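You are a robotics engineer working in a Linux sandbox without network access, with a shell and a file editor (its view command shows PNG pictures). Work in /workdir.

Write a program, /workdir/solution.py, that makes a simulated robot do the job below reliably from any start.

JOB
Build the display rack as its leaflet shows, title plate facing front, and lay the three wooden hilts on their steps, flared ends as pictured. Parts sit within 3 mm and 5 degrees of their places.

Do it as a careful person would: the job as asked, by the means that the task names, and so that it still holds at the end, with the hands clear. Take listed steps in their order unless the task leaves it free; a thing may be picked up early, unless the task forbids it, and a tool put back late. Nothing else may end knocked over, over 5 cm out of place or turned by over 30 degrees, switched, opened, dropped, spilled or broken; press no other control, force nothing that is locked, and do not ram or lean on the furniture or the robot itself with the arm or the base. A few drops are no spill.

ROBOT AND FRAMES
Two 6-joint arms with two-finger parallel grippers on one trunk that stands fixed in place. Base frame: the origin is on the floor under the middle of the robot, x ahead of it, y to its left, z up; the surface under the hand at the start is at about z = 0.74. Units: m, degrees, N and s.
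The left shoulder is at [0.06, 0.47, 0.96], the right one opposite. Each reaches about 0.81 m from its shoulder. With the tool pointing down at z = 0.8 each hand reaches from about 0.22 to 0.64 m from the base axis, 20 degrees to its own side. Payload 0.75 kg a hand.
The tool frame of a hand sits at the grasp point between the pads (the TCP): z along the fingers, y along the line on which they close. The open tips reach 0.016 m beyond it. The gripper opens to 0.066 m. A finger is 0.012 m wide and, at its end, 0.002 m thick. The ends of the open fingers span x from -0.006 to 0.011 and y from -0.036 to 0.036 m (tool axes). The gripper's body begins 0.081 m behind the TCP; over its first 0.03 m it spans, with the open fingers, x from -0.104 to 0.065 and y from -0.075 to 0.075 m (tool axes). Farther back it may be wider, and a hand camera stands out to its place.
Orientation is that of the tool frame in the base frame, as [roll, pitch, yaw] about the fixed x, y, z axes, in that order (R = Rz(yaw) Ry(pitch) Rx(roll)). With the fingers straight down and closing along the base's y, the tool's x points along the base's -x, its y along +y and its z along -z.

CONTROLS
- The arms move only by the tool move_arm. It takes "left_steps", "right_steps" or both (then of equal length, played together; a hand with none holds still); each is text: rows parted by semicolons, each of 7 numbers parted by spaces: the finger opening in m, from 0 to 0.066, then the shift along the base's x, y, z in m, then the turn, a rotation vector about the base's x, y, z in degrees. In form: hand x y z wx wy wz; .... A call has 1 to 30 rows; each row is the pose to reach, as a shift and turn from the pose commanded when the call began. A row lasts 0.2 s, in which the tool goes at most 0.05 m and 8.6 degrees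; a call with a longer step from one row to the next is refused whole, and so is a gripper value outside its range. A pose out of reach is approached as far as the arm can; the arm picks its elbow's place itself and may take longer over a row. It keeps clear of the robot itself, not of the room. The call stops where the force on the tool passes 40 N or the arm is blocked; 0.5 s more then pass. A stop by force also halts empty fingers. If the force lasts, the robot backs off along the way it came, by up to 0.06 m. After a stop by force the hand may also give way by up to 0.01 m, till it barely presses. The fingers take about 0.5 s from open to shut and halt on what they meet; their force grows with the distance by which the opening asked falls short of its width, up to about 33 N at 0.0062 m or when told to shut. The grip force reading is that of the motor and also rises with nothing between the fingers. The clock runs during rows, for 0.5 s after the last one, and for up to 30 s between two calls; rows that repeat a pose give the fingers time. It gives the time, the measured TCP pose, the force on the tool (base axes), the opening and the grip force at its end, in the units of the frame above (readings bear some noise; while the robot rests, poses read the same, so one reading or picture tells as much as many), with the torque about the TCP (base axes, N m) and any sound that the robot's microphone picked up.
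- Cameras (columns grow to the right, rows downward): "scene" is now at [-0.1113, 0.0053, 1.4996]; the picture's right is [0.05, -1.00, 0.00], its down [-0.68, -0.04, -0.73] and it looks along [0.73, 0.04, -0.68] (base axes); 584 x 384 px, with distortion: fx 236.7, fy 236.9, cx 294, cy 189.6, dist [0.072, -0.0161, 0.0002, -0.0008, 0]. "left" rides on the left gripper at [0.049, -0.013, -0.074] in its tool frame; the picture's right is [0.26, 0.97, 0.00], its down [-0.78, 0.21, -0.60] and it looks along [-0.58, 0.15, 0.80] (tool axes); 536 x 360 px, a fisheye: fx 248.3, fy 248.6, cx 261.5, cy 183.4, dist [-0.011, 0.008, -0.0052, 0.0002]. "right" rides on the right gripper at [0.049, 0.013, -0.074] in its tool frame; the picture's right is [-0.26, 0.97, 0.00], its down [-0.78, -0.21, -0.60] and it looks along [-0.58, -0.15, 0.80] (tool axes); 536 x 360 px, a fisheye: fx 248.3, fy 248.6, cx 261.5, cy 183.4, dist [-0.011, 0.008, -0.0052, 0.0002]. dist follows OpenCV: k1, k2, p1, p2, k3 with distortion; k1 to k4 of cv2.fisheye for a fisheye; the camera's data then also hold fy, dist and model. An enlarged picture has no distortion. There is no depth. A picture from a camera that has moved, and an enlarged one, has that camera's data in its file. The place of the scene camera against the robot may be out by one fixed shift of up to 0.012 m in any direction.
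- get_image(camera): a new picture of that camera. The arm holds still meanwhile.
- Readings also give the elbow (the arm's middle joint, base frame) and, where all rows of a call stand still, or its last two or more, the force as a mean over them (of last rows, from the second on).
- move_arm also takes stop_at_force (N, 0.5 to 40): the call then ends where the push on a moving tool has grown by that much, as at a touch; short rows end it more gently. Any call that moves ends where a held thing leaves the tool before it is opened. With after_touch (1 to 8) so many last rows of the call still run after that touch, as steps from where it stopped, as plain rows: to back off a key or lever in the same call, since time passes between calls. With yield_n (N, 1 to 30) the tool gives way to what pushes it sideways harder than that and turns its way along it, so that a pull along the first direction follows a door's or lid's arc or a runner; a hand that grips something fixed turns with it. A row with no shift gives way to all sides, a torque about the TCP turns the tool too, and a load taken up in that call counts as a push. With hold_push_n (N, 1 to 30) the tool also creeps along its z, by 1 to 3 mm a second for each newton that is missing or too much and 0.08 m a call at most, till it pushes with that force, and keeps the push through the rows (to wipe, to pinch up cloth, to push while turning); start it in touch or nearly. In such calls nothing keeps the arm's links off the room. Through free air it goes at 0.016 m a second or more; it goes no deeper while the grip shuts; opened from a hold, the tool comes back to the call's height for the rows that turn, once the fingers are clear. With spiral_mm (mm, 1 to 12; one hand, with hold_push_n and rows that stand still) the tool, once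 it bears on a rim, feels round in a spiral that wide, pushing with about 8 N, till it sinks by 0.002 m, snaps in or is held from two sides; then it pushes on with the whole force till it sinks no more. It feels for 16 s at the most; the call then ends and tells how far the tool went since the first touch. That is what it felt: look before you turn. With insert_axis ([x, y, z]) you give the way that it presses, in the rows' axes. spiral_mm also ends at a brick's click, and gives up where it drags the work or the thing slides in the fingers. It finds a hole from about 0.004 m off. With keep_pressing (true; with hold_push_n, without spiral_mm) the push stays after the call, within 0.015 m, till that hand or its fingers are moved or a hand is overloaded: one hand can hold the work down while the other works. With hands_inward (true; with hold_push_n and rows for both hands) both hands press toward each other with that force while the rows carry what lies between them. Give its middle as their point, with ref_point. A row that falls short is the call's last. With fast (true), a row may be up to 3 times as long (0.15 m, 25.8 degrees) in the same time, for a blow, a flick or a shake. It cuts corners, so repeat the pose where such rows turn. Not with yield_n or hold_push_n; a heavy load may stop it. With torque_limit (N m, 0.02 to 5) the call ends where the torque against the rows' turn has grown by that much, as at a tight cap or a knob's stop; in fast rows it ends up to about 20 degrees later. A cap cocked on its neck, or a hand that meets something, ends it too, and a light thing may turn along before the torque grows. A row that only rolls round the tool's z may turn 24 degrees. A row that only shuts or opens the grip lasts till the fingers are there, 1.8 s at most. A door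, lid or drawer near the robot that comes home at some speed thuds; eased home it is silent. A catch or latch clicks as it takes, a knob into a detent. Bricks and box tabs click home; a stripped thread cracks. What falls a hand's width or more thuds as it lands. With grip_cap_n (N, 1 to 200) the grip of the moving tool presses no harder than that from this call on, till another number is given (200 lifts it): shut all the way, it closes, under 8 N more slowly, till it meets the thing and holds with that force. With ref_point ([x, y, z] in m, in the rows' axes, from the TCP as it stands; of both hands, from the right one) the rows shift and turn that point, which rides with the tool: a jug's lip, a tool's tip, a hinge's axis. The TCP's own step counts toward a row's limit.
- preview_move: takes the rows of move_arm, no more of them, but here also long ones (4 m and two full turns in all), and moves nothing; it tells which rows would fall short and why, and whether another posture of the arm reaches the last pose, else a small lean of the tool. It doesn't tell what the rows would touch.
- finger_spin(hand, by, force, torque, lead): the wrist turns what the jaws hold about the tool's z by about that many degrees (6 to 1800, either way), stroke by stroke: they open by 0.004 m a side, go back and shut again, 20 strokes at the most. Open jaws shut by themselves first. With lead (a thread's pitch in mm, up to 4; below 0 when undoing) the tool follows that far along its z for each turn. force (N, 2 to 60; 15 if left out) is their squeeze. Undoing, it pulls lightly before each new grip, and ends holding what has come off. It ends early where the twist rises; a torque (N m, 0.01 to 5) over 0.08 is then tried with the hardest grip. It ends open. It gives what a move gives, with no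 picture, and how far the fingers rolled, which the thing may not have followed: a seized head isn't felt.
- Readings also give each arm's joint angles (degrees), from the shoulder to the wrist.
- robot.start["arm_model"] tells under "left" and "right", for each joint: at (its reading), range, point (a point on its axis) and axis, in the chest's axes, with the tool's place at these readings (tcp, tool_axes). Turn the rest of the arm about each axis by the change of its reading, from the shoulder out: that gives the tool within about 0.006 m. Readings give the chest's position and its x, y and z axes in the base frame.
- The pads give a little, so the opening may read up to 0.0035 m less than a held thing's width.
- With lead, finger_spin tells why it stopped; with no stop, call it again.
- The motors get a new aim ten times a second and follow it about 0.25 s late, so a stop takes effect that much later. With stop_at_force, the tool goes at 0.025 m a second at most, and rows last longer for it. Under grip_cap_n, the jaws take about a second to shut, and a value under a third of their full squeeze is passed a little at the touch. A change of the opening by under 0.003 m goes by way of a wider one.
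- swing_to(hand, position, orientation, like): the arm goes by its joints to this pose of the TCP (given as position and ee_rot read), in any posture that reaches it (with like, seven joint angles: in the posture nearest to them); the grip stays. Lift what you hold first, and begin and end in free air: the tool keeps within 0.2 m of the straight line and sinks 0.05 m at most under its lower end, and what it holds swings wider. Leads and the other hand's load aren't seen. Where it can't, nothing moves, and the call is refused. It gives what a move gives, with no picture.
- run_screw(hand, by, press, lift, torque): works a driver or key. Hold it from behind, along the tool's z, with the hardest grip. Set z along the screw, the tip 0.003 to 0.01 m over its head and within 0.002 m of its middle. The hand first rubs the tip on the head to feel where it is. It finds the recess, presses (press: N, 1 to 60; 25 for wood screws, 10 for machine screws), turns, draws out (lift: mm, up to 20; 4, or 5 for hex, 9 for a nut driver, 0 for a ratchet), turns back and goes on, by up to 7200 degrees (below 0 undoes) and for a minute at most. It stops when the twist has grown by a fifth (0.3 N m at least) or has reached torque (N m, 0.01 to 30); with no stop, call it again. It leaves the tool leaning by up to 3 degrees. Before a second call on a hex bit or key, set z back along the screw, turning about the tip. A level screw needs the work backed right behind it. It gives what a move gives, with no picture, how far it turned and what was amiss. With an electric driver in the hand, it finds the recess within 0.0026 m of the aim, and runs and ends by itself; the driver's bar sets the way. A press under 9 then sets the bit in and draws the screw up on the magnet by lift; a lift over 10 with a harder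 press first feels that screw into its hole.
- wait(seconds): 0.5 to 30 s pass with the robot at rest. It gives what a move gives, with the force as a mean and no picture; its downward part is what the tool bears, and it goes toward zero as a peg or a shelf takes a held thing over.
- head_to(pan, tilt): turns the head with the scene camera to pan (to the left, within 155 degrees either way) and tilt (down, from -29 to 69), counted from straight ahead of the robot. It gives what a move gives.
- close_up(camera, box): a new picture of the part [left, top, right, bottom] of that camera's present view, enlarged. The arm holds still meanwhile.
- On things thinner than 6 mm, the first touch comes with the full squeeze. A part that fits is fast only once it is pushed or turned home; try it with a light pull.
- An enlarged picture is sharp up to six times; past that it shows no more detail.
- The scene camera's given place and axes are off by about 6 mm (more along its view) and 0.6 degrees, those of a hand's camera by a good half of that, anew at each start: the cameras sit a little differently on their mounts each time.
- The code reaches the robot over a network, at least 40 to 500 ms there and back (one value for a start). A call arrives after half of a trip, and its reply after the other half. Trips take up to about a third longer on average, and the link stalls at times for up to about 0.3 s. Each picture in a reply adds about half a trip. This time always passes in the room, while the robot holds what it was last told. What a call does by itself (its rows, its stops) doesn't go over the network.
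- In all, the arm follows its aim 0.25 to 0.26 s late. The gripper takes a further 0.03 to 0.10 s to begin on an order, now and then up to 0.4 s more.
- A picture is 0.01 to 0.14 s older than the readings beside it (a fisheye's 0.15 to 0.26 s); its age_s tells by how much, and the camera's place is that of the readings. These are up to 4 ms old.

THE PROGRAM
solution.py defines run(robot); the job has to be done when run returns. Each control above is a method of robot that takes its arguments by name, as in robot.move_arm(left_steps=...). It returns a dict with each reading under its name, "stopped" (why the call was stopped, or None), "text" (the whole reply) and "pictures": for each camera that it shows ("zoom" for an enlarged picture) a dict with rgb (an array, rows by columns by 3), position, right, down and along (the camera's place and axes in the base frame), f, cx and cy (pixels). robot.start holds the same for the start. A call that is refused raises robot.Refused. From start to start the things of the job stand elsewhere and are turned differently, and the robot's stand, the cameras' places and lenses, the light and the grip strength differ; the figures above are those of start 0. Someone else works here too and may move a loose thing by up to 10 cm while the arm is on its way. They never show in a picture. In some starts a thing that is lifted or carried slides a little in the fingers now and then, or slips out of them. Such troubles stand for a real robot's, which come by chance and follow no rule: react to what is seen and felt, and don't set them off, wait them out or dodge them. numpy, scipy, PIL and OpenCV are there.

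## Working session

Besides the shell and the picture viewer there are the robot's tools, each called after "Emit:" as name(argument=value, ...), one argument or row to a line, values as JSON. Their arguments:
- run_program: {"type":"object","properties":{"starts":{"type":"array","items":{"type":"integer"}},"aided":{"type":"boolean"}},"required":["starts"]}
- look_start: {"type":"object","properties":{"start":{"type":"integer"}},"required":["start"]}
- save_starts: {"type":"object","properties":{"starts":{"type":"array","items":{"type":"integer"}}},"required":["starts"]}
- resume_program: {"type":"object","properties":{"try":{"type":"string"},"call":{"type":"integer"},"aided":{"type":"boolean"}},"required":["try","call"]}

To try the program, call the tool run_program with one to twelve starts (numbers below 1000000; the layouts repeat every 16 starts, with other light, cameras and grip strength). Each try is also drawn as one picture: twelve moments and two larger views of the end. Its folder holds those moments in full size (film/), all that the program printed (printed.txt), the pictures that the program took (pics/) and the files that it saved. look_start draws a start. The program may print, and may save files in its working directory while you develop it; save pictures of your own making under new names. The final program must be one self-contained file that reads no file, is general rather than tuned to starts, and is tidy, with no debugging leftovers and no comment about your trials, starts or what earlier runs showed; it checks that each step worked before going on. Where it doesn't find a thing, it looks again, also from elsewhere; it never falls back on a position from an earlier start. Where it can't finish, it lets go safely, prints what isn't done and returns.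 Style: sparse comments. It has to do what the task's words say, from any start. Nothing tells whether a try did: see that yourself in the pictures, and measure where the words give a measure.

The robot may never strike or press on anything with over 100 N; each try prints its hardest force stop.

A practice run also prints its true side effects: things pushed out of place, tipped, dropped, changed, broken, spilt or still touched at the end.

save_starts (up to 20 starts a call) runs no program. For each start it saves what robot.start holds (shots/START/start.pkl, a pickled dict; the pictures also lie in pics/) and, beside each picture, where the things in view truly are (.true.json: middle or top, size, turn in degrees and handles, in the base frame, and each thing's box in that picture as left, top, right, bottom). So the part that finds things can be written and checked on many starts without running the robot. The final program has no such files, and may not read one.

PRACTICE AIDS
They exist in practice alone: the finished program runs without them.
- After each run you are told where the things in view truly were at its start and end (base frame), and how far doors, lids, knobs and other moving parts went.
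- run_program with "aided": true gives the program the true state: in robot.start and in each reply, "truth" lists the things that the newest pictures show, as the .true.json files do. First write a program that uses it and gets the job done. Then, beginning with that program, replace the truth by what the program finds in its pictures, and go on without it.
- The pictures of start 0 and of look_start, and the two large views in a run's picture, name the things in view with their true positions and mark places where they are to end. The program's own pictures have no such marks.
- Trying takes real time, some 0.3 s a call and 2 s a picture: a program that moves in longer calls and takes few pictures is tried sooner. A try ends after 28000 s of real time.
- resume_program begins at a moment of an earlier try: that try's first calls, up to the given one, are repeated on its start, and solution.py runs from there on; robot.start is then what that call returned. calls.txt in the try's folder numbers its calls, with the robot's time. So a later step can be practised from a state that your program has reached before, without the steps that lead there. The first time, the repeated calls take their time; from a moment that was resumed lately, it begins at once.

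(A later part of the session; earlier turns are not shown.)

```bash
cd /workdir; cat exp/debug.py; cat tmp/sim.py; cat tmp/tr.sh tmp/lg.py tmp/pic.py
```

```text
import pickle, time, traceback
np.set_printoptions(precision=2,suppress=True,linewidth=220)
RESUME=None; STOP_AFTER=None; MAXT=99; NT=[]
class Skip(BaseException): pass
def stop_now(): NT.clear(); raise Skip
LOG=[]; STATES={}; OUT=open('trace.txt','w')
def say(*a): print(*a,file=OUT,flush=True)
class Wrap:
    def __init__(s,r,n=0): s.r=r; s.start=r.start; s.Refused=r.Refused; s.n=n; s.t=0; s.pic=0
    def __getattr__(s,n):
        def f(**k):
            o=getattr(s.r,n)(**k); s.n+=1; s.t=o.get('time',s.t); s.last=o
            LOG.append((s.n,n,k,{a:b for a,b in o.items() if a not in('pictures','text')}))
            snd=[l for l in o['text'].split('\n') if 'sound' in l.lower() or 'hear' in l.lower()]
            if snd: say('   SOUND',s.n,snd)
            return o
        return f
def overlay(view,marks,gain=1.3):
    im=np.ascontiguousarray((255*(view.rgb/255.)**(1/gain)).astype(np.uint8)[...,::-1])
    for m in marks:
        uv=view.project(apply(m.thing.world,m.P)); sup=getattr(m,'support',np.zeros(len(m)))
        for p,s in zip(uv,sup): cv2.circle(im,(int(p[0]*16),int(p[1]*16)),11,(0,255,0) if s>0.4 else (0,0,255),-1,cv2.LINE_AA,4)
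    return im
def mmdeg(d): return np.r_[d[:3]*1000,np.degrees(d[3:])].round(1)
def diff(A,B): return np.r_[(B-A)[:3,3]*1000,np.degrees(logr(B[:3,:3]@A[:3,:3].T))]
def toolinfo(T): z=T[:3,2]; return 'tilt %2.0f az %4.0f camz %.1f'%(between(z,-EZ),np.degrees(np.arctan2(z[1],z[0])),(T@nominal_mount(1))[2,2])
def patch(cls):
    def deco(f):
        old=getattr(cls,f.__name__); setattr(cls,f.__name__,lambda self,*a,**k:f(old,self,*a,**k))
    return deco
@patch(Job)
def look(old,self,arm,parts=(),goal=None):
    hosts=goal.hosts if goal else []
    t=time.process_time(); rel=[p.T for p in parts]; hb=[h.world for h in hosts]; c0=arm.camera.T
    fit=old(self,arm,parts,goal); n=self.robot.n; V=fit.views
    Q=lambda *a:' '.join('%.2f/%d'%fit.quality(*a,view=v) for v in V)
    s='  look %d %s q%s cam %s'%(n,arm.name[0],Q(),mmdeg(offset(c0,arm.camera.T))[:3])
    for p,T in zip(parts,rel): C=pose(p.kind.centre); s+=' | %s m%.2f %s %s'%(p.name,p.merit,Q(p),mmdeg(offset(T@C,p.T@C)))
    for h,T in zip(hosts,hb): s+=' | host %.2f/%d %s roll %.1f'%(*fit.quality(h),(h.T[:3,3]*1000).round(1),np.degrees(logr(h.T[:3,:3]))[0])
    if getattr(self,'watch',None): s+=' SHORT %.2f'%(self.watch[0].short(self.watch[1])*1000)
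    say(s); cv2.imwrite('o_%04d.jpg'%n,np.hstack([np.pad(overlay(v,[m for m in fit.marks if m.view is v]),((0,max(w.size[1] for w in V)-v.size[1]),(0,0),(0,0))) for v in V]),[1,88])
    return fit
@patch(Job)
def close_on(old,self,arm,part,grasp):
    T=part.world@grasp.T; say(' close_on',self.robot.n,arm.name,part.name,toolinfo(T),'at',(apply(grasp.T,[0.003,0,0.013])*1000).round(),'w',grasp.width,'centre',(part.centre*1000).round(1))
    try: old(self,arm,part,grasp)
    finally: say('   closed',self.robot.n,'width %.1f'%arm.width,'off',diff(T,arm.tool.world))
@patch(Job)
def set_in(old,self,arm,goal):
    T=arm.tool_for(goal.world); q=arm.solve(T,0); self.goal=goal; self.pushes=0; self.tries=0
    say(' set_in',self.robot.n,goal.name,arm.name,toolinfo(T),None if q is None else np.degrees(q).round()); part=arm.held
    old(self,arm,goal); say('   result',diff(goal.world,part.world),'merit %.2f'%part.merit)
    SUM.append('%d/%d'%(self.pushes,self.tries))
@patch(Arm)
def inch(old,self,point,targets,way):
    if self.held is None:
        loc=apply(inv(self.tool.world),point); due=old(self,point,targets,way); say('   prod inch',JOB[0].robot.n,'want %.2f got %s'%((targets[-1]-point)@way*1000,((apply(self.tool.world,loc)-point)*1000).round(2))); return due
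    j=JOB[0]; g=j.goal; loc=apply(inv(self.held.world),point); due=old(self,point,targets,way); N=lambda p:g.error(shifted(g.world,p-apply(g.world,g.nose)))
    isnose=np.linalg.norm(loc-g.nose)<0.012
    e=g.error(self.held.world) if isnose else N(apply(self.held.world,loc)); ew=N(targets[-1]); ed=N(due); h=ew[0]-g.depth
    j.pushes+=len(targets)>2; j.tries+=abs(h-4.5)<0.3
    say('   %s %d h %.1f->%.1f aim %s plan %s err %s rot %s F %s'%('slide' if not isnose else 'PUSH' if h<0 else 'inch',j.robot.n,h,e[0]-g.depth,ew[1].round(1),(ed[1]-ew[1]).round(1),(e[1]-ew[1]).round(1),diff(g.world,self.held.world)[3:].round(1),np.round(j.robot.last[self.name+'_contact_force'])))
    return due
@patch(Arm)
def stir(old,self,moves):
    j=JOB[0]; g=j.goal; old(self,moves); e=g.error(self.held.world); SUM.append('s')
    say('   STIR %d h %.1f err %s F %s'%(j.robot.n,e[0]-g.depth,e[1].round(1),np.round(j.robot.last[self.name+'_contact_force'])))
@patch(Job)
def press_home(old,self,arm,goal):
    r=old(self,arm,goal); say('   home',self.robot.n,r,diff(goal.world,arm.held.world),'w %.1f'%arm.width); return r
@patch(Job)
def slide_home(old,self,arm,goal):
    r=old(self,arm,goal); say('   home',self.robot.n,r,diff(goal.world,arm.held.world),'w %.1f'%arm.width); return r
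@patch(Job)
def push_home(old,self,goal,part):
    say(' nudge',self.robot.n,'short %.1f'%(goal.short(part)*1000)); SUM.append('N'); self.watch=(goal,part)
    try: old(self,goal,part)
    finally: self.watch=None
    say('   result',diff(goal.world,part.world))
@patch(Planner)
def prod(old,self,*a):
    r=old(self,*a); say('   prod',r[0].name,toolinfo(pose(R=r[1]))); return r
@patch(Job)
def hand_over(old,self,giver,X,grasp): say(' hand_over',self.robot.n,(X[:3,3]*1000).round(),toolinfo(giver.tool_for(X))); SUM.append('H'); old(self,giver,X,grasp)
@patch(Job)
def put_down(old,self,*a): say(' put_down',self.robot.n); SUM.append('PUT'); old(self,*a)
@patch(Job)
def search(old,self,kind): say(' search',self.robot.n,kind.name); SUM.append('SEARCH'); old(self,kind)
@patch(Job)
def sight(old,self,arm,part):
    r=old(self,arm,part)
    if not r: say('   NOT AS EXPECTED',part.merit); SUM.append('moved')
    return r
@patch(Trouble)
def __init__(old,self,*a):
    old(self,*a)
    if JOB: say(' TROUBLE',JOB[0].robot.n,a[0][:100],[round(x.width,1) for x in JOB[0].arms.values()]); SUM.append('T'); NT.append(1)
@patch(Job)
def recover(old,self,*a): (len(NT)>MAXT) and stop_now(); old(self,*a)
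@patch(Bench)
def hunt(old,self,*a,**k):
    n=len(self.parts); t=time.process_time(); old(self,*a,**k)
    say('  hunt %.1fs'%(time.process_time()-t),k,[(p.name,round(p.merit,2),(p.centre*1000).round().astype(int).tolist(),round(between(p.world[:3,2],EZ))) for p in self.parts[n:]])
ARM=('astray','base','mount','error','doubt','told','bias','way','aim','q','opening','width','mount_quality')
def snapshot(j):
    b=j.bench; fr=[None,b.plinth,j.arms[1].camera,j.arms[-1].camera]+b.parts
    return dict(parts=[(p.name,p.T,fr.index(p.parent),p.placed,getattr(p,'play',None)) for p in b.parts],plinth=b.plinth.T,head=(b.head.T,b.head.cov),
        whole=dict(f=b.whole.f[0],fy=b.whole.f[1],cx=b.whole.c[0],cy=b.whole.c[1],model=b.whole.model,dist=b.whole.k,shape=b.whole.rgb.shape),
        arms={s:({k:copy.deepcopy(getattr(a,k)) for k in ARM},a.tool.T,fr.index(a.held)) for s,a in j.arms.items()},goals=[fr.index(g.part) if g.part in fr else 0 for g in j.goals])
def restore(j,st):
    b=j.bench; K={k.name:k for k in b.kinds}; b.parts=[Part(K[p[0]],p[1],FLAT) for p in st['parts']]; fr=[None,b.plinth,j.arms[1].camera,j.arms[-1].camera]+b.parts
    for p,d in zip(b.parts,st['parts']): p.parent,p.placed,p.play,p.merit=fr[d[2]],d[3],d[4],0.8
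    b.plinth.T=st['plinth']; b.head=Frame(st['head'][0]); b.head.cov=st['head'][1]; b.whole=View(dict(st['whole'],rgb=np.zeros(st['whole']['shape'],np.uint8)),b.head)
    for s,(d,T,h) in st['arms'].items():
        a=j.arms[s]; a.__dict__.update(d); a.tool.T=T; a.held=fr[h]; a.place(a.q)
        for sd,f in zip(SIDES,a.fingers): f.T=at(0,sd*a.width/2,0)
    for g,i in zip(j.goals,st['goals']):
        g.part=fr[i]
        if g.part: g.part.play=g.play
@patch(Job)
def advance(old,self,goal):
    STATES[self.robot.n]=dict(snapshot(self),time=self.robot.t); pickle.dump(STATES,open('states.pkl','wb')); say('-- state',self.robot.n,goal.name,'t=%.0f'%self.robot.t); old(self,goal)
class Done(BaseException): pass
@patch(Job)
def achieve(old,self,goal):
    if goal.part: return
    if goal.host.part is None or any(u.part is None for u in goal.uprights) or goal.name in SKIP: return
    SUM.clear(); NT.clear(); say('=====',goal.name,self.robot.n)
    try: old(self,goal)
    except (Skip,Trouble):
        SUM.append('FAILED'); FAILS.append(1)
        try: self.recover(goal,True)
        except (Skip,Trouble): raise Done
        if len(FAILS)>2: raise Done
    finally: ALL.append('%s: %s'%(goal.name.replace(' saddle of step ','').replace('right','R').replace('left','L'),' '.join(SUM)))
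    if STOP_AFTER and goal.name==STOP_AFTER: raise Done
SUM=[]; ALL=[]; JOB=[]; FAILS=[]; SKIP=()
@patch(Job)
def __init__(old,self,robot):
    if RESUME:
        keep=Arm.anchor,Arm.calibrate; Arm.anchor=lambda s:None; Arm.calibrate=lambda s,v:None; robot.start=RESUME['start']
    old(self,robot); JOB.append(self)
    if RESUME: Arm.anchor,Arm.calibrate=keep; restore(self,RESUME['state']); self.get_bearings=lambda:None
_run=run
def run(robot):
    global RESUME
    if RESUME: RESUME=min(RESUME,key=lambda r:abs(r['time']-robot.start['time']))
    robot=Wrap(robot,RESUME['call'] if RESUME else 0); t=time.time(); robot.t=robot.start['time']
    st=dict(robot.start); st['pictures']={k:dict(p,rgb=np.zeros((8,8,3),np.uint8)) for k,p in st.get('pictures',{}).items()}; STATES['start']=RESUME['start'] if RESUME else st
    try: _run(robot)
    except Done: pass
    except Exception: say(traceback.format_exc()); print(traceback.format_exc()[-900:])
    finally:
        pickle.dump(LOG,open('log.pkl','wb')); print(' | '.join(ALL)); print('calls',robot.n,'sim %.0f real %.0f cpu %.0f'%(robot.t,time.time()-t,time.process_time()))
        if JOB: pickle.dump([(p.name,p.centre,p.world) for p in JOB[0].bench.parts],open('end.pkl','wb'))
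"""kinematic dry run of the job on the true layouts, no vision"""
from dev import *
import time
def truth(n):
    d=json.load(open('/workdir/shots/%d/pics/000_scene.true.json'%(n%16))); return d['things'] if isinstance(d,dict) else d
def toolinfo(T):
    z=T[:3,2]; return 'tilt %2.0f az %4.0f camz %.1f'%(between(z,-EZ),np.degrees(np.arctan2(z[1],z[0])),(T@nominal_mount(1))[2,2])
class Fake:
    def __init__(s,n):
        s.start=pickle.load(open('/workdir/shots/%d/start.pkl'%n,'rb')); s.t=0; s.calls=0; s.looks=0; s.worst=[]
        s.ch={k:Chain(s.start['arm_model'][k],s.start['chest position']) for k in ('left','right')}
        s.q={k:np.radians(np.array(s.start[k+'_joint angles'])[JOINTS]) for k in s.ch}; s.w={k:0.066 for k in s.ch}; s.catch={k:0 for k in s.ch}
    def reply(s):
        r={'stopped':None,'time':s.t,'text':''}; s.calls+=1
        for k in s.ch:
            T=s.ch[k].fk(s.q[k]); r[k+'_position']=T[:3,3]; r[k+'_ee_rot']=Rotation.from_matrix(T[:3,:3]).as_euler('xyz',degrees=True)
            r[k+'_joint angles']=np.degrees(np.insert(s.q[k],2,0)); r[k+'_grip_width']=max(s.w[k],s.catch[k]); r[k+'_contact_force']=np.zeros(3)
        return r
    def swing_to(s,**k): s.q[k['hand']]=np.radians(np.array(k['like'])[JOINTS]); return s.reply()
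    def move_arm(s,**k):
        for side in s.ch:
            if side+'_steps' in k:
                A=s.ch[side].fk(s.q[side]); rows=[np.array(r.split(),float) for r in k[side+'_steps'].split(';')]; s.t+=0.2*len(rows)+0.8
                for r in rows:
                    T=pose(A[:3,3]+r[1:4],rotv(np.radians(r[4:]))@A[:3,:3]); q=min(s.ch[side].solutions(T,-0.01),key=lambda q:np.abs(q-s.q[side]).sum(),default=None); s.w[side]=r[0]
                    if q is None or np.abs(q-s.q[side]).max()>0.8: print('   !! row unreachable/jump',side,None if q is None else np.degrees(q-s.q[side]))
                    if q is not None: s.q[side]=q
        return s.reply()
Arm.calibrate=lambda s,v:None
Arm.play=lambda s,q:(np.zeros(6),np.full(6,1e-9))
class F: views=[None]
def look(self,arm,parts=(),goal=None):
    r=getattr(self.robot,'r',self.robot); r.t+=0.5; r.looks+=1
    for p in parts:
        p.merit=0.8
        if getattr(p,'placed',0): continue
        g=getattr(self,'seating',None)
        if g is not None and g.firm and p.parent is not None and g.error(p.world)[0]<0: p.T=inv(p.parent.world)@shifted(p.world,g.way*g.error(p.world)[0]*MM)
    return F
if os.environ.get('SMOKE'):
    real=Job.look; fake=look; SEEN={}
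    def get_image(s,camera):
        p=dict(s.start['pictures'][camera]); T=s.ch[camera].fk(s.q[camera])@nominal_mount(1 if camera=='left' else -1)
        p.update(position=T[:3,3],right=T[:3,0],down=T[:3,1],along=T[:3,2]); return {'pictures':{camera:p},'text':''}
    def close_up(s,camera,box):
        p=s.start['pictures']['scene']; k=584/(box[2]-box[0])
        return {'pictures':{'zoom':dict(rgb=p['rgb'],f=p['f']*k,cx=(p['cx']-box[0])*k,cy=(p['cy']-box[1])*k)},'text':''}
    Fake.get_image=get_image; Fake.close_up=close_up
    def look(self,arm,parts=(),goal=None):
        b=self.bench
        key=(goal and goal.name,len(parts))
        if key not in SEEN:
            fr=b.things+[b.head,arm.camera,arm.tool]; keep=[f.T for f in fr]; e=arm.error,arm.doubt,arm.q
            SEEN[key]=real(self,arm,parts,goal)
            for f,T in zip(fr,keep): f.T=T
            arm.error,arm.doubt,arm.q=e
        fake(self,arm,parts,goal); return SEEN[key]
Job.look=look
def search(s,k):
    p=PUT.pop(); LINE.append('PUT %s'%(p.centre*1000).round()); s.bench.parts.append(Part(k,shifted(p.world,-EZ*(p.shape.points@p.world[2,:3]+p.world[2,3]).min()),FLAT))
PUT=[]; _put=Job.put_down
def put(s,arm,g): p=arm.held; _put(s,arm,g); search(s,p.kind) if not PUT.append(p) else 0
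Job.put_down=put
Job.search=search
_close=Job.close_on
def close_on(self,arm,part,grasp):
    getattr(self.robot,'r',self.robot).catch[arm.name]=(grasp.width-1)*MM; _close(self,arm,part,grasp)
    LINE.append('%s[%s w%.0f p%s]'%(arm.name[0].upper(),toolinfo(arm.tool.world),grasp.width,(apply(grasp.T,[0.003,0,0.013])*1000).round().astype(int)))
Job.close_on=close_on
_set=Job.set_in
def set_in(self,arm,goal):
    g=Grasp(inv(arm.held.world)@arm.tool.world,arm.width+1); T=goal.world@g.T; q=arm.solve(T,0)
    LINE.append('-> %s bend %.2f wrist %.2f room %.1f'%(toolinfo(T),q[2]-.2,q[4],self.obstacles(arm).clearance(arm.hand(T,g.opening-4))*1000))
    self.seating=goal; _set(self,arm,goal); self.seating=None
Job.set_in=set_in
if os.environ.get('SMOKE'):
    os.makedirs('tmp/smoke',exist_ok=True); os.chdir('tmp/smoke'); exec(open('/workdir/exp/debug.py').read())
def build(n):
    r=Fake(n); r.Refused=KeyError; r=Wrap(r) if os.environ.get('SMOKE') else r; j=Job(r); tr=truth(n); U=min([t['centre'] for t in tr if t['name']=='stepped upright'],key=lambda c:c[1]); O=np.array([U[0]-0.0575,U[1]-0.215,0.752])
    K={k.name:k for k in j.bench.kinds}
    def add(name,R,c): k=K[name]; j.bench.parts.append(Part(k,pose(c-R@k.centre,R),FLAT))
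    for t in tr:
        c=np.array(t['centre'])-O; n=t['name']; R=rot(EZ,t['yaw']+90)
        if n=='stepped upright': add('upright',np.eye(3),c)
        if n=='hilt saddle': add('saddle',R@rot(EX if t['tilt']>80 else EY,t['tilt']),c)
        if n=='locking peg': add('peg',R,c)
        if n=='oak tie rail': add('rail',rot(EZ,t['yaw']),c)
        if 'wooden hilt' in n: add(n.replace('wooden ',''),rot(EZ,t['yaw'])@rot(EY,90),c)
    for k in j.bench.kinds:
        if j.bench.missing(k) and k.homes: j.bench.parts.append(Part(k,k.homes[0],FLAT))
    for a in j.arms.values(): a.follow([a.rest])
    for a in j.arms.values(): a.base=pose(-O); a.place(a.q)
    p=r.start['pictures']['scene']; j.bench.head=Frame(pose(-O)@camera_pose(p)); j.bench.whole=View(p,j.bench.head)
    return j
if __name__=='__main__':
  for n in map(int,sys.argv[1:]):
    j=build(n); print('== layout',n)
    for g in j.goals:
        LINE=[]; t=time.time(); t0=j.robot.t
        try: j.achieve(g)
        except Trouble as e: print('FAILED',e,LINE); break
        if g.name==os.environ.get('STOP'): j.goals[:]=j.goals[:j.goals.index(g)+1]
        print('%-16s %4.1fs %3.0f'%(g.name.replace(' of step','')[:16],time.time()-t,j.robot.t-t0),' '.join(LINE),flush=True)
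    print('sim',j.robot.t,'calls',j.robot.calls,'looks',j.robot.looks)
#!/bin/bash
# tr.sh RUN FROM TO : compact trace
sed -n "/$2/,/${3:-ZZZZ}/p" runs/$1/trace.txt | sed -E 's/ plan \[[^]]*\]//; s/ F \[.*//; s/\[ +/[/g; s/ +/ /g; s/-0\. /0 /g; s/-0\.\]/0]/g; s/([0-9])\. /\1 /g; s/([0-9])\.\]/\1]/g; s/ +\]/]/g' | { if [ -z "$H" ]; then sed -E 's/ \| host [^|S]*//g'; else cat; fi; } | cut -c1-${W:-170}
import sys,pickle,numpy as np
np.set_printoptions(precision=3,suppress=True,linewidth=200)
L=pickle.load(open('runs/%s/log.pkl'%sys.argv[1],'rb')); a,b=int(sys.argv[2]),int(sys.argv[3])
for n,name,k,o in L:
    if a<=n<=b and name in('move_arm','swing_to'):
        side=k.get('hand') or ('left' if 'left_steps' in k else 'right'); rows=k.get(side+'_steps','').split(';')
        print(n,name,side,len(rows),rows[-1],'|',np.array(o[side+'_position']),np.round(o[side+'_joint angles']),o[side+'_grip_width'],np.round(o[side+'_contact_force']),o['stopped'])
import sys,glob,re,os
def picmap(run):
    """call number -> picture path (without extension)"""
    calls=[int(l.split()[0]) for l in open(run+'/calls.txt') if re.search('get_image|close_up',l)]
    pics=[p[:-4] for p in sorted(glob.glob(run+'/pics/*.png'),key=lambda p:int(os.path.basename(p).split('_')[0])) if not os.path.basename(p).startswith('000')]
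    return dict(zip(calls[-len(pics):],pics))
if __name__=='__main__':
    m=picmap(sys.argv[1]); print(' '.join(m[int(a.split(':')[0])]+'.png'+(':'+a.split(':')[1] if ':' in a else '') for a in sys.argv[2:]))
```

```bash
cd /workdir; sed -n 150,300p src/a_geom.py; cat src/b_vision.py | sed -n 100,291p
```

```text
            self._table = np.array(self.rows).reshape(-1, 17)
        return self._table

    @property
    def points(self):
        return np.vstack([s.points for s in self.solids])

    def solid(self, points):
        self.solids.append(Convex(np.asarray(points, float) * MM))
        return self

    def block(self, x, y, z):
        return self.solid(list(itertools.product(x, y, z)))

    def faceted(self, points, bevel):
        for a, b, n1, n2 in self.solid(points).solids[-1].ridges:
            self.edge(a / MM, b / MM, n1, n2, bevel)
        return self

    def box(self, x, y, z, bevel=0.0, foot=0.0, weight=1.0):
        ends = (x, y, z)
        for k in range(3):
            i, j = (k + 1) % 3, (k + 2) % 3
            for a, b in itertools.product((0, 1), (0, 1)):
                p = np.zeros((2, 3))
                p[:, k], p[:, i], p[:, j] = ends[k], ends[i][a], ends[j][b]
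                w = foot if p[:, 2].max() == z[0] else 1
                if w:
                    self.edge(*p, np.eye(3)[i] * (2 * a - 1), np.eye(3)[j] * (2 * b - 1), bevel, w * weight)
        return self.block(x, y, z)

    def slab(self, outline, half, bevel=0.0, skip=()):
        """An anticlockwise outline in x, z drawn out along y."""
        p = np.array(outline, float)
        side = unit(np.roll(p, -1, 0) - p)
        normal = np.c_[side[:, 1], np.zeros(len(p)), -side[:, 0]]
        for i in range(len(p)):
            j = (i + 1) % len(p)
            if i not in skip:
                for s in (-1, 1):
                    self.edge([p[i, 0], s * half, p[i, 1]], [p[j, 0], s * half, p[j, 1]], normal[i], s * EY, bevel)
            convex = side[i, 0] * side[j, 1] - side[i, 1] * side[j, 0] > 0
            if convex or not (i in skip or j in skip):
                self.edge([p[j, 0], -half, p[j, 1]], [p[j, 0], half, p[j, 1]], normal[i], normal[j],
                          bevel * convex, 1 if convex else 0.5)
        return self

    def rim(self, corners, normal, weight=1.0, sign=0, curved=False):
        """The mouth of a hole; sign 1 says that the hole is the darker side."""
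        c = np.array(corners, float)
        for i, (a, b) in enumerate(zip(c, np.roll(c, -1, 0))):
            inward = unit(np.cross(normal, b - a))
            inward *= np.sign(inward @ (c.mean(0) - a))
            self.edge(a, b, normal, inward, -1, weight, sign, same=curved and i % 4 > 0)
        return self

    def slot(self, x, y, z, length, width, sign=1):
        return self.rim([[x + i * length / 2, y + j * width / 2, z]
                         for i, j in ((-1, -1), (1, -1), (1, 1), (-1, 1))], EZ, sign=sign)

    def bore(self, x, y, z, radius, up=1):
        a = np.arange(16) * np.pi / 8
        r = radius * 1.013
        return self.rim(np.c_[x + r * np.cos(a), y + r * np.sin(a), np.full(16, z)], up * EZ, sign=1, curved=True)

    def turned(self, profile, x=0.0, y=0.0, creases=(), body=None, outline=True):
        """A profile of (z, radius) points turned about an axis along z."""
        p = np.array(profile, float)
        side = unit(np.diff(p, axis=0))
        normal = np.c_[-side[:, 1], side[:, 0]]
        a = np.arange(25) * np.pi / 12
        ring = np.c_[np.cos(a), np.sin(a), np.zeros(25)]
        centre = np.array([x, y, 0.0])
        for i in range(len(p) - 1) if outline else ():
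            if abs(side[i, 0]) > 0.3:
                self.groups += 2
                self.cones.append((centre * MM, p[i] * MM, p[i + 1] * MM, normal[i], self.groups))
            if i and side[i - 1, 0] * side[i, 1] - side[i - 1, 1] * side[i, 0] < -0.3 or i in creases:
                c = centre + p[i, 0] * EZ + ring * p[i, 1] * 1.006
                for k in range(24):
                    out = unit(ring[k] + ring[k + 1])
                    self.edge(c[k], c[k + 1], *(n[0] * EZ + n[1] * out for n in normal[i - 1:i + 1]),
                              outline=i not in creases, same=k % 6 > 0)
        for piece in body or [profile]:
            self.solid([centre + z * EZ + r * e for z, r in piece for e in ring[:24:2]])
        return self

    def edges(self, eye):
        """Rows of a, b, outward, weight, sign, group of the edges that face the eye."""
        e = self.table
        a, b, n1, n2 = e[:, 0:3], e[:, 3:6], e[:, 6:9], e[:, 9:12]
        bevel, weight, sign, outline, group = e[:, 12:].T
        sight = unit(eye - (a + b) / 2)
        f1, f2 = (n1 * sight).sum(1), (n2 * sight).sum(1)
        hole = bevel < 0
        contour = ~hole & (np.minimum(f1, f2) < 0.04)
        keep = np.where(hole, f1 > 0.12, (np.maximum(f1, f2) > 0.05) & (contour | (outline == 0)))
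        mid = unit(n1 + n2)
        across = unit(np.cross(b - a, sight))
        across *= np.sign((across * mid).sum(1))[:, None]
        out = np.where(contour[:, None], across, mid)
        move = np.maximum(bevel, 0)[:, None] * (out - mid / np.maximum((mid * n1).sum(1), 0.3)[:, None])
        out = np.where(hole[:, None], -n2, out)
        sign = np.where(contour, self.tone, sign)
        weight = weight * np.where(contour | hole, 1, 0.6)
        rows = [np.c_[a + move, b + move, out, weight, sign, group][keep]]
        for centre, p, q, n, group in self.cones:
            v = eye - centre
            c = (n[1] * p[1] + n[0] * (p[0] - v[2])) / (n[1] * np.hypot(v[0], v[1]) + 1e-12)
            for k in (0, 1) if abs(c) < 0.97 else ():
                phi = np.arctan2(v[1], v[0]) + (2 * k - 1) * np.arccos(c)
                d = np.array([np.cos(phi), np.sin(phi), 0])
                rows.append(np.r_[centre + p[0] * EZ + p[1] * d, centre + q[0] * EZ + q[1] * d,
                                  n[0] * EZ + n[1] * d, 1, self.tone, group - k][None])
        return np.vstack(rows)


class Obstacles:
    def __init__(self, solids):
        self.solids = solids
        self.n = np.vstack([s.n for s in solids])
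        self.d = np.concatenate([s.d for s in solids])
        self.first = np.cumsum([0] + [len(s.d) for s in solids[:-1]])

    def clearance(self, placed, enough=30 * MM, floor=-1.0):
        """The least distance to shapes at poses, or about so; gives up below the floor."""
        for T, shape in placed:
            for solid in shape.solids:
                rough = np.maximum.reduceat(self.n @ apply(T, solid.centre) + self.d, self.first) - solid.radius
                near = np.flatnonzero(rough < enough)
                mine = solid.moved(T) if len(near) else None
                for i in near[np.argsort(rough[near])]:
                    other = self.solids[i]
                    if mine.distance(other.centre) - other.radius < enough:
                        enough = min(enough, other.distance(mine.skin).min(), mine.distance(other.skin).min())
                        if enough < floor:
                            return enough
        return enough


def solids_of(placed):
    return [solid.moved(T) for T, shape in placed for solid in shape.solids]


def carried(sigma, X):
    """The covariance of a pose at X in a frame whose own pose has that spread."""
    A = np.kron(np.eye(2), X[:3, :3].T)
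    A[:3, 3:] = X[:3, :3].T @ np.cross(np.eye(3), X[:3, 3]).T
    return A @ np.diag(np.square(sigma)) @ A.T
        back = inv(thing.world)
        e, Q = apply(back, eye), apply(back, P)
        for solid in thing.shape.solids:
            out |= solid.blocks(e, Q, thing.grow)
    return out


def lookup(image, uv):
    flat = np.clip(uv, -5, 5000).astype(np.float32).reshape(-1, 2)
    pad = -len(flat) % 1024
    flat = np.vstack([flat, np.zeros((pad, 2), np.float32)]).reshape(-1, 1024, 2)
    values = cv2.remap(image, flat, None, cv2.INTER_LINEAR, borderMode=cv2.BORDER_REPLICATE)
    return values.reshape((-1,) + image.shape[2:])[:uv.size // 2].reshape(uv.shape[:-1] + image.shape[2:])


class Marks:
    """Points along the visible edges of one thing in one view."""

    def __init__(self, view, thing, blockers, spacing=5.0):
        self.view, self.thing = view, thing
        eye = view.frame.world[:3, 3]
        e = thing.shape.edges(apply(inv(thing.world), eye))
        T = inv(view.frame.world) @ thing.world
        a, b = apply(T, e[:, 0:3]), apply(T, e[:, 3:6])
        length = np.arccos(np.clip((unit(a) * unit(b)).sum(1), -1, 1)) * view.f[0]
        count = np.clip(np.round(length / spacing), length > 1.2, 80).astype(int)
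        i = np.repeat(np.arange(len(e)), count)
        s = (np.arange(len(i)) - np.repeat(np.cumsum(count) - count, count) + 0.5) / count[i]
        ra, rb = np.linalg.norm(a, axis=1)[i], np.linalg.norm(b, axis=1)[i]
        s = s * ra / (s * ra + (1 - s) * rb)
        P = e[i, 0:3] + s[:, None] * (e[i, 3:6] - e[i, 0:3])
        Q = apply(T, P)
        ok = view.inside(view.pixels(Q)) & (Q[:, 2] > 0.01)
        if ok.any():
            ok[ok] = ~hidden(eye, apply(thing.world, P[ok]), blockers + view.bystanders)
        self.index, self.share, self.P, e, Q = i[ok], s[ok], P[ok], e[i[ok]], Q[ok]
        D = view.derivative(Q) @ T[:3, :3]
        along = unit(np.einsum("nij,nj->ni", D, e[:, 3:6] - e[:, 0:3]))
        normal = np.c_[-along[:, 1], along[:, 0]]
        self.normal = normal * np.where(np.einsum("ni,nij,nj->n", normal, D, e[:, 6:9]) < 0, -1, 1)[:, None]
        self.uv = view.pixels(Q)
        self.weight, self.sign, self.group = e[:, 9], e[:, 10], e[:, 11].astype(int)
        self.scale = view.f[0] / np.linalg.norm(Q, axis=1)

    def __len__(self):
        return len(self.P)

    def linear(self, free):
        """How far each point has gone along its normal, and the derivative by the free frames."""
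        camera = self.view.frame.world
        X = apply(self.thing.world, self.P)
        Q = apply(inv(camera), X)
        g = np.einsum("ni,nij->nj", self.normal, self.view.derivative(Q)) @ camera[:3, :3].T
        J = np.zeros((len(X), 6 * len(free)))
        for k, frame in enumerate(free):
            s = int(self.thing.under(frame)) - int(self.view.frame.under(frame))
            if s:
                W = frame.world
                h = g @ W[:3, :3]
                J[:, 6 * k:6 * k + 6] = s * np.c_[h, np.cross(apply(inv(W), X), h)]
        return ((self.view.pixels(Q) - self.uv) * self.normal).sum(1), J

    def contrast(self, reach, blur=0):
        """Edge strength along each normal at whole pixels, and its gain for the brightness there."""
        s = np.arange(-reach - 1, reach + 2)
        along = np.c_[self.normal[:, 1], -self.normal[:, 0]]
        uv = self.uv[:, None] + s[None, :, None] * self.normal[:, None]
        image = self.view.smooth(blur)
        lines = [lookup(image, uv + t * along[:, None]) for t in (-1.5, 0, 1.5)]
        mean = sum(lines) / 3
        step = (mean[:, 2:] - mean[:, :-2]) / 2
        strength = np.sqrt((step ** 2).mean(-1))
        skew = np.sqrt((((lines[2] - lines[0])[:, 1:-1] / 3) ** 2).mean(-1))
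        strength = strength * (strength ** 2 / (strength ** 2 + 3 * skew ** 2 + 1e-6))
        wrong = self.sign[:, None] * step.sum(-1) < 0
        gain = 8 / np.sqrt(mean[:, 1:-1].mean(-1) + 12)
        return np.where(wrong, 0.25, 1) * strength * self.view.inside(uv[:, 1:-1], 1), gain

    def find_edges(self, reach):
        c, gain = self.contrast(reach)
        left, mid, right = c[:, :-2], c[:, 1:-1], c[:, 2:]
        level = mid * gain[:, 1:-1]
        peak = np.where((mid > left) & (mid >= right) & (level > 0.9), level, 0)
        place = np.arange(1 - reach, reach) + 0.5 * (left - right) / np.minimum(left - 2 * mid + right, -1e-6)
        best = np.argsort(-peak, 1)[:, :4]
        self.found, self.strength = np.take_along_axis(place, best, 1), np.take_along_axis(peak, best, 1)

    def match(self, moved, tolerance):
        """Residual and weight of the likeliest edge for each point."""
        r = self.found - moved[:, None]
        tolerance = tolerance + 0.08 * MM * self.scale[:, None]
        trust = self.strength ** 2 / (self.strength ** 2 + 9)
        fit = np.maximum(1 - (r / (2.2 * tolerance)) ** 2, 0) ** 2
        best = np.argmax(fit * trust * self.strength ** 0.3, 1)[:, None]
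        self.residual, self.support = (np.take_along_axis(v, best, 1)[:, 0] for v in (r, fit * trust))
        crowd = np.bincount(self.group, self.support)[self.group]
        variance = 0.5 ** 2 + crowd * (0.15 ** 2 + (0.1 * MM * self.scale) ** 2)
        return self.residual, self.support * self.weight / variance


class Fit:
    """Moves the free frames until the edges of the things lie on the edges in the views."""

    def __init__(self, views, things, blockers, free):
        self.views, self.things, self.blockers, self.free = views, things, blockers, free
        self.marks = []

    def mark(self, spacing):
        marks = (Marks(v, t, self.blockers, spacing) for v in self.views for t in self.things
                 if any(t.under(f) != v.frame.under(f) for f in self.free))
        self.marks = [m for m in marks if len(m)]
        return bool(self.marks)

    def prior(self):
        n = len(self.free)
        H, g = np.zeros((6 * n, 6 * n)), np.zeros(6 * n)
        for k, frame in enumerate(self.free):
            part = slice(6 * k, 6 * k + 6)
            H[part, part] = frame.root.T @ frame.root
            g[part] = H[part, part] @ offset(frame.T, frame.mean)
        return H, g

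    def step(self, d):
        for k, frame in enumerate(self.free):
            frame.T = nudge(frame.T, d[6 * k:6 * k + 6])

    def search(self, rounds=3, count=1500):
        """Random search within the priors, on edge strength that sharpens from round to round."""
        rng = np.random.default_rng(0)
        H, g = self.prior()
        root = np.linalg.cholesky(np.linalg.inv(H))
        for stage in range(rounds):
            if not self.mark(9.0):
                return self
            J = np.vstack([m.linear(self.free)[1] for m in self.marks])
            wander = np.percentile(np.linalg.norm(J @ root, axis=1), 80)
            reach = int(np.clip(3 * wander, 6, 90))
            profile = np.vstack([np.multiply(*m.contrast(reach, 1.0 if wander < 8 else 2.0)) for m in self.marks])
            weight = np.concatenate([m.weight / np.sqrt(len(m) + 20) for m in self.marks])
            if len(J) > 500:
                some = rng.choice(len(J), 500, replace=False)
                J, profile, weight = J[some], profile[some], weight[some]
            profile = (profile / (profile + 3)).astype(np.float32)
            weight = weight / weight.sum()
            H, g = self.prior()
            centre = np.linalg.solve(H, g)
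            seeds, width = np.zeros((1, len(H))), 1.0
            for _ in range(5):
                blur = max(0.8, 0.22 * wander * width)
                soft = cv2.GaussianBlur(profile, (2 * int(3 * blur) + 1, 1), blur)
                soft = np.pad(soft - soft.mean(1, keepdims=True), ((0, 0), (1, 1)))
                d = seeds[rng.integers(len(seeds), size=count)] + width * rng.standard_normal((count, len(H))) @ root.T
                d[:len(seeds)] = seeds
                column = np.clip(np.rint(d @ J.T).astype(int) + reach + 1, 0, 2 * reach + 2)
                score = soft[np.arange(len(J)), column] @ weight
                score -= 0.002 * np.einsum("ni,ij,nj->n", d - centre, H, d - centre) / len(self.free)
                seeds, width = d[np.argsort(-score)[:20]], width * 0.55
            self.step(seeds[0])
            root = root * 0.4
        return self

    def refine(self, tolerances=(3.0, 1.5, 0.9)):
        H = self.prior()[0]
        for tolerance in tolerances:
            if not self.mark(5.0):
                break
            for m in self.marks:
                m.find_edges(int(3 * tolerance + 4))
            for _ in range(4):
                H, g = self.prior()
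                for m in self.marks:
                    moved, J = m.linear(self.free)
                    r, w = m.match(moved, tolerance)
                    H += J.T @ (J * w[:, None])
                    g += J.T @ (r * w)
                self.step(np.linalg.solve(H, g))
        self.cov = np.linalg.inv(H)
        for k, frame in enumerate(self.free):
            frame.cov = self.cov[6 * k:6 * k + 6, 6 * k:6 * k + 6]
        return self

    def quality(self, *things, view=None):
        """The share of the edge points that found their edge, and their number."""
        marks = [m for m in self.marks if (not things or m.thing in things) and view in (None, m.view)]
        total = sum(m.weight.sum() for m in marks)
        return sum((m.support * m.weight).sum() for m in marks) / (total + 1e-9), sum(map(len, marks))


def camera_pose(picture):
    R = np.array([picture[k] for k in ("right", "down", "along")], float).T
    u, _, v = np.linalg.svd(R)
    return pose(picture["position"], u @ v)
```

```bash
cd /workdir; W=190 tmp/tr.sh 025_start35 '===== right saddle of step 2' '===== right saddle of step 1' | head -90
```

```text
===== right saddle of step 2 414
-- state 414 right saddle of step 2 t=820
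 look 418 l q0.72/251 cam [0.2 0.2 -0.5] | saddle m0.74 0.74/85 [-0.5 0.1 0.9 -1.3 -0.5 1]
 look 420 l q0.60/187 cam [-0.5 0.1 0.3] | saddle m0.57 0.57/92 [-0.1 -0.5 -0.3 -0.1 -0.2 0.9]
 close_on 420 left saddle tilt 29 az 134 camz -1.0 at [0 0 10] w 42 centre [-83.2 465.8 -3.6]
 closed 424 width 41.0 off [-0.38 0.01 -0.21 -0.01 -0.1 -0.06]
 look 427 l q0.74/277 cam [-0.2 0.1 -0.5] | saddle m0.72 0.72/103 [-0.7 0 0.6 0.5 0.3 0]
-- state 427 right saddle of step 2 t=849
 hand_over 427 [-184 -17 138] tilt 63 az -112 camz -0.9
 look 429 l q0.61/576 cam [0.8 -0.9 -0.5] | saddle m0.61 0.61/103 [-0.2 -0.2 -0.1 -1.1 -0.1 0.6]
 look 431 r q0.79/332 cam [-0.5 0 -0.3] | saddle m0.71 0.71/58 [-0.1 1.3 1.1 1 0.4 -1]
 look 433 r q0.76/253 cam [-0.7 -0.1 -0.2] | saddle m0.67 0.67/77 [-0.2 0.1 0.7 0.5 0.3 -0.5]
 close_on 433 right saddle tilt 64 az 114 camz -0.4 at [14 0 7] w 16 centre [-188.1 -22.1 138.7]
 closed 437 width 14.8 off [-0.33 0.86 -0.78 0.05 0.24 -0.27]
 look 442 r q0.71/207 cam [-0.6 -0.1 0.2] | saddle m0.72 0.72/82 [0.3 0 -1.3 0.7 -0.6 -0.1]
-- state 442 right saddle of step 2 t=884
 set_in 442 right saddle of step 2 right tilt 45 az -0 camz -1.0 [48 54 56 -48 48 -107]
 look 446 r q0.70/848 0.75/516 cam [-0.2 -0.4 -0.2] | saddle m0.71 0.71/79 0.00/0 [-0.5 -0.4 1.6 0.7 2.1 0.4]
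 look 450 r q0.71/849 0.79/444 cam [0.9 -0.2 0.1] | saddle m0.63 0.63/83 0.00/0 [-0.1 -0.6 3.3 0 1.6 0.2]
 look 454 r q0.71/827 0.78/440 cam [1 -0.3 0.5] | saddle m0.61 0.61/83 0.00/0 [0.5 -0.2 0.7 -0.5 -1.9 0]
 look 458 r q0.70/864 0.79/443 cam [1 -0.6 0.1] | saddle m0.54 0.54/89 0.00/0 [0.3 -0.4 2 -1.2 -0.5 0.7]
 look 462 r q0.70/899 0.78/449 cam [1.2 -0.2 0.1] | saddle m0.57 0.57/87 0.00/0 [-0.1 0.2 -0.6 -1.4 0.2 1.1]
 look 466 r q0.69/918 0.78/450 cam [1 -0.3 -0.1] | saddle m0.52 0.52/93 0.00/0 [0.7 -0.1 1.3 -1 -2.6 1.1]
 look 470 r q0.69/914 0.79/435 cam [1 -0.3 -0.1] | saddle m0.56 0.56/92 0.00/0 [-0.1 0 -0.6 0.1 0.1 -0.6]
 inch 471 h 4.5->8.5 aim [0.9 1.5 0] err [0.4 1 0] rot [0.2 -0.2 -0.5]
 inch 472 h 2.0->8.6 aim [1.2 1 0] err [0.9 3.1 0] rot [0.6 -0.8 -0.3]
 look 476 r q0.68/935 0.80/442 cam [1 -0.1 -0.1] | saddle m0.60 0.60/93 0.00/0 [0.3 -0.5 0.5 0.7 -1.5 -2.3]
 look 480 r q0.68/886 0.80/438 cam [0.9 -0.4 0.1] | saddle m0.51 0.51/89 0.00/0 [-0.9 0.5 -2.1 -0.5 2.4 0.9]
 look 484 r q0.70/900 0.80/446 cam [0.8 -0.3 0.1] | saddle m0.58 0.58/87 0.00/0 [-0.2 0 0.8 0.1 1.6 1]
 TROUBLE 484 the saddle doesn't go in [14.8, 55.0]
-- state 484 right saddle of step 2 t=952
 hand_over 484 [-189 -18 141] tilt 69 az 41 camz -0.5
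 look 486 r q0.74/569 cam [0.4 0 -0.7] | saddle m0.72 0.72/82 [0.4 1.6 -6.4 1.7 -2.8 -3.1]
 look 488 l q0.62/623 cam [1.3 0.1 -0.4] | saddle m0.67 0.67/62 [-0.6 1.1 0.8 0.6 1.5 -0.1]
 look 490 l q0.63/587 cam [0.8 -1 -0.1] | saddle m0.64 0.64/76 [0 0.5 -0.1 0.4 0.4 0.4]
 close_on 490 left saddle tilt 67 az -97 camz -0.8 at [0 0 10] w 42 centre [-190.4 -17.1 144.9]
 closed 494 width 40.6 off [0 -0.46 0.21 0.02 0.3 0.03]
 look 500 l q0.63/532 cam [0.5 -1.2 -0.3] | saddle m0.50 0.65/102 [0.1 -2.2 -0.1 -1.5 -0.4 0.2]
-- state 500 right saddle of step 2 t=994
 hand_over 500 [-184 -16 139] tilt 69 az -111 camz -0.8
 look 502 l q0.60/559 cam [0.4 -0.2 0.6] | saddle m0.43 0.60/109 [0.5 1.3 -0.4 1.7 -0.8 -0.8]
 look 504 r q0.72/387 cam [-1 0 -0.1] | saddle m0.71 0.71/58 [0.4 -0.4 0.3 -0.2 0.9 1.6]
 look 506 r q0.73/336 cam [-0.8 0.1 0.1] | saddle m0.73 0.73/75 [0 -0.4 -0.1 -0.5 1 -0.1]
 close_on 506 right saddle tilt 69 az 115 camz -0.3 at [-14 0 7] w 16 centre [-184.5 -20.8 141.4]
 closed 510 width 15.0 off [-0.08 0.56 -0.34 0.39 0.32 -0.39]
 look 515 r q0.77/229 cam [-0.3 0.1 -0.4] | saddle m0.77 0.77/84 [0.2 0 0.4 -0.4 -1.2 0.3]
-- state 515 right saddle of step 2 t=1026
 set_in 515 right saddle of step 2 right tilt 46 az -0 camz -1.0 [49 53 58 -51 47 -103]
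 look 519 r q0.69/842 0.76/508 cam [0.2 -0.7 0] | saddle m0.71 0.71/83 0.00/0 [-0.3 0 0.1 -0.3 0.6 -0.2]
 look 523 r q0.71/882 0.79/453 cam [0.9 -0.7 0.1] | saddle m0.76 0.76/77 0.00/0 [-0.2 -0.2 0.4 -0.4 0.7 0]
 inch 524 h 4.5->2.2 aim [-0.4 0.7 0] err [-0.1 -0.8 0] rot [-0.7 0.5 0.3]
 inch 525 h 2.0->1.9 aim [-0.1 0.2 0] err [-0.4 -0.9 0] rot [-0.7 0.5 0.2]
 PUSH 526 h -4.5->-5.2 aim [0 0 0] err [-0.6 -0.7 0] rot [-0.9 0.7 0.4]
 look 530 r q0.67/851 0.80/457 cam [1.5 0.8 0.2] | saddle m0.63 0.63/85 0.00/0 [0.2 0.1 0 0.1 -0.7 -0.2]
 home 530 True [-0.16 -0.52 1.48 -0.33 -1.28 0.63] w 14.8
 look 535 r q0.72/988 0.78/464 cam [1.1 -0.2 -0.3] | saddle m0.73 0.73/67 0.00/0 [-0.4 -1 -0.6 0.6 0.8 -0.6]
 result [-0.28 -0.58 1.2 -0.36 -0.39 0.24] merit 0.73
===== right saddle of step 1 535
```

```bash
cd /workdir; W=190 tmp/tr.sh 025_start35 '===== title' '===== cream' | head -90
```

```text
===== title plate 947
-- state 947 title plate t=1892
 look 950 l q0.75/310 cam [1.2 -1.1 -0.5] | title plate m0.79 0.79/65 [0.3 -0.6 -0.4 -0.6 -1.1 0.1]
 look 952 l q0.76/280 cam [0.4 -0.7 -0.5] | title plate m0.79 0.79/79 [-0.1 0.3 0.4 -0.2 0.1 0.1]
 close_on 952 left title plate tilt 16 az -86 camz -0.9 at [0 0 20] w 2.9 centre [-152.6 -0.1 15.5]
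 closed 956 width 2.2 off [-0.41 -1.52 -0.05 -0.26 -0.09 -0.12]
 look 959 l q0.73/400 cam [0.3 -0.7 -0.3] | title plate m0.85 0.85/58 [-0.1 0.1 -0.6 1.2 0.4 0]
-- state 959 title plate t=1920
 set_in 959 title plate left tilt 16 az -89 camz -0.9 [45 58 49 12 62 131]
 look 962 l q0.71/356 0.78/725 cam [0.3 -0.3 -0.7] | title plate m0.79 0.84/58 0.75/58 [0.2 0 0.1 0.2 -0.7 -0.3]
 look 966 l q0.76/229 0.79/709 cam [0.6 -0.8 0.3] | title plate m0.75 0.87/59 0.84/57 [0.2 0 -0.1 -0.7 -0.5 0]
 inch 967 h 4.5->3.4 aim [0.7 0.4 0] err [0.6 1.2 0] rot [-0.6 -0.6 -0.1]
 inch 968 h 2.0->-0.1 aim [0.2 0.1 0] err [0.6 1.7 0] rot [-0.2 -0.2 -0.2]
 PUSH 969 h -4.5->0.1 aim [0 0 0] err [2.6 0 0] rot [-0.5 -0.4 -0.2]
 STIR 970 h -0.2 err [2.7 -0.7 0]
 look 974 l q0.77/229 0.79/714 cam [0.3 -0.6 0] | title plate m0.75 0.86/60 0.82/58 [-0.1 0.1 0.2 0.6 0.4 -0.1]
 inch 975 h 4.5->4.1 aim [0.7 0.4 0] err [0.7 1.4 0] rot [0.8 0.4 -0.5]
 inch 976 h 2.0->0.4 aim [0.2 0.1 0] err [0.1 -0.2 0] rot [1.1 0.8 0.3]
 PUSH 977 h -4.5->0.3 aim [0 0 0] err [1.7 -1.3 0] rot [1 0.6 0.4]
 STIR 978 h 0.2 err [1.1 -1.6 0]
 look 982 l q0.74/224 0.79/687 cam [0.8 -1.1 -0.3] | title plate m0.75 0.84/62 0.83/58 [-0.1 0.1 0.3 -0.2 0.5 0]
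 inch 983 h 4.5->8.0 aim [0.7 1.1 0] err [2 -0.4 0] rot [0.3 0.8 -0.5]
 inch 984 h 2.0->6.6 aim [0.3 0.9 0] err [2.9 -0.4 0] rot [0.2 0.7 -0.4]
 look 988 l q0.74/227 0.76/749 cam [0.4 -0.6 -0.6] | title plate m0.85 0.89/60 0.83/58 [0 -0.1 -0.3 -0.1 -0.3 0.1]
 inch 989 h 4.5->2.7 aim [1.3 -0.5 0] err [0 0.9 0] rot [-0.3 -0.2 0.4]
 inch 990 h 2.0->-0.1 aim [0.8 -0.7 0] err [-0.1 1.2 0] rot [-0.3 -0.2 0.4]
 PUSH 991 h -4.5->0.2 aim [0.6 -0.8 0] err [0.9 -0.2 0] rot [-0.6 -0.5 0.5]
 STIR 992 h -0.1 err [0.1 -2.9 0]
 look 996 l q0.75/236 0.79/710 cam [0.5 -0.8 -0.3] | title plate m0.75 0.82/62 0.86/57 [0.3 0.1 -0.2 0.5 -0.9 -0.1]
 inch 997 h 4.5->4.4 aim [-0.6 0.6 0] err [0.5 0.7 0] rot [0.5 -1 -0.1]
 inch 998 h 2.0->2.1 aim [-1.1 0.3 0] err [-0.2 0.1 0] rot [0.6 -0.9 -0.1]
 PUSH 999 h -4.5->0.1 aim [-1.3 0.2 0] err [1.4 -1.6 0] rot [0.3 -1.1 0]
 STIR 1000 h 0.1 err [-1 -1.5 0]
 look 1004 l q0.76/214 0.79/712 cam [0.1 -0.7 -0.1] | title plate m0.75 0.85/61 0.79/59 [-0.2 -0.1 0.1 0.1 0.7 -0.2]
 inch 1005 h 4.5->3.6 aim [1.9 1.2 0] err [-0.2 1.3 0] rot [0 0.6 -0.3]
 inch 1006 h 2.0->0.0 aim [1.5 0.9 0] err [-0.4 2.5 0] rot [0.2 0.9 -0.4]
 look 1010 l q0.73/233 0.75/745 cam [0.7 -1 -0.2] | title plate m0.79 0.83/62 0.80/58 [-0.1 0.1 0.3 -0.3 0.3 0.1]
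 inch 1011 h 4.5->5.1 aim [0.2 -1.2 0] err [-1.1 0.4 0] rot [-0.1 0.3 0.1]
 inch 1012 h 2.0->0.5 aim [-0.2 -1.5 0] err [-1.4 1.1 0] rot [0.1 0.5 0.2]
 PUSH 1013 h -4.5->-0.0 aim [-0.4 -1.6 0] err [0.3 -1 0] rot [-0.1 0.5 0.1]
 STIR 1014 h -0.3 err [-0.1 -3.3 0]
 look 1018 l q0.80/234 0.79/707 cam [0 -0.4 -0.2] | title plate m0.87 0.90/61 0.84/56 [0.1 0 -0.2 -0.1 -0.6 0.1]
 inch 1019 h 4.5->2.9 aim [-0.2 2 0] err [-0.7 1.1 0] rot [0 -0.6 0.2]
 inch 1020 h 2.0->1.4 aim [-0.7 1.7 0] err [-1.5 1.6 0] rot [0.1 -0.3 0.2]
 PUSH 1021 h -4.5->-0.1 aim [-0.8 1.6 0] err [-0.6 0.8 0] rot [-0.1 -0.4 0.2]
 STIR 1022 h -3.1 err [-0.1 1.4 0]
 look 1026 l q0.74/190 0.73/665 cam [0.4 -1 -0.2] | title plate m0.55 0.87/46 0.81/27 [0.2 0.1 0.2 0.1 -0.5 0.1]
 home 1026 True [0.14 0.51 0.23 0.14 -1.29 0.23] w 2.2
 look 1031 l q0.76/375 0.78/694 cam [0.5 -0.1 -0.1] | title plate m0.87 0.88/62 0.86/65 [0 0.1 0 0.3 -0.2 0.3]
 result [0.3 0.74 0.29 0.47 -1.52 0.48] merit 0.87
===== cream hilt 1031
```

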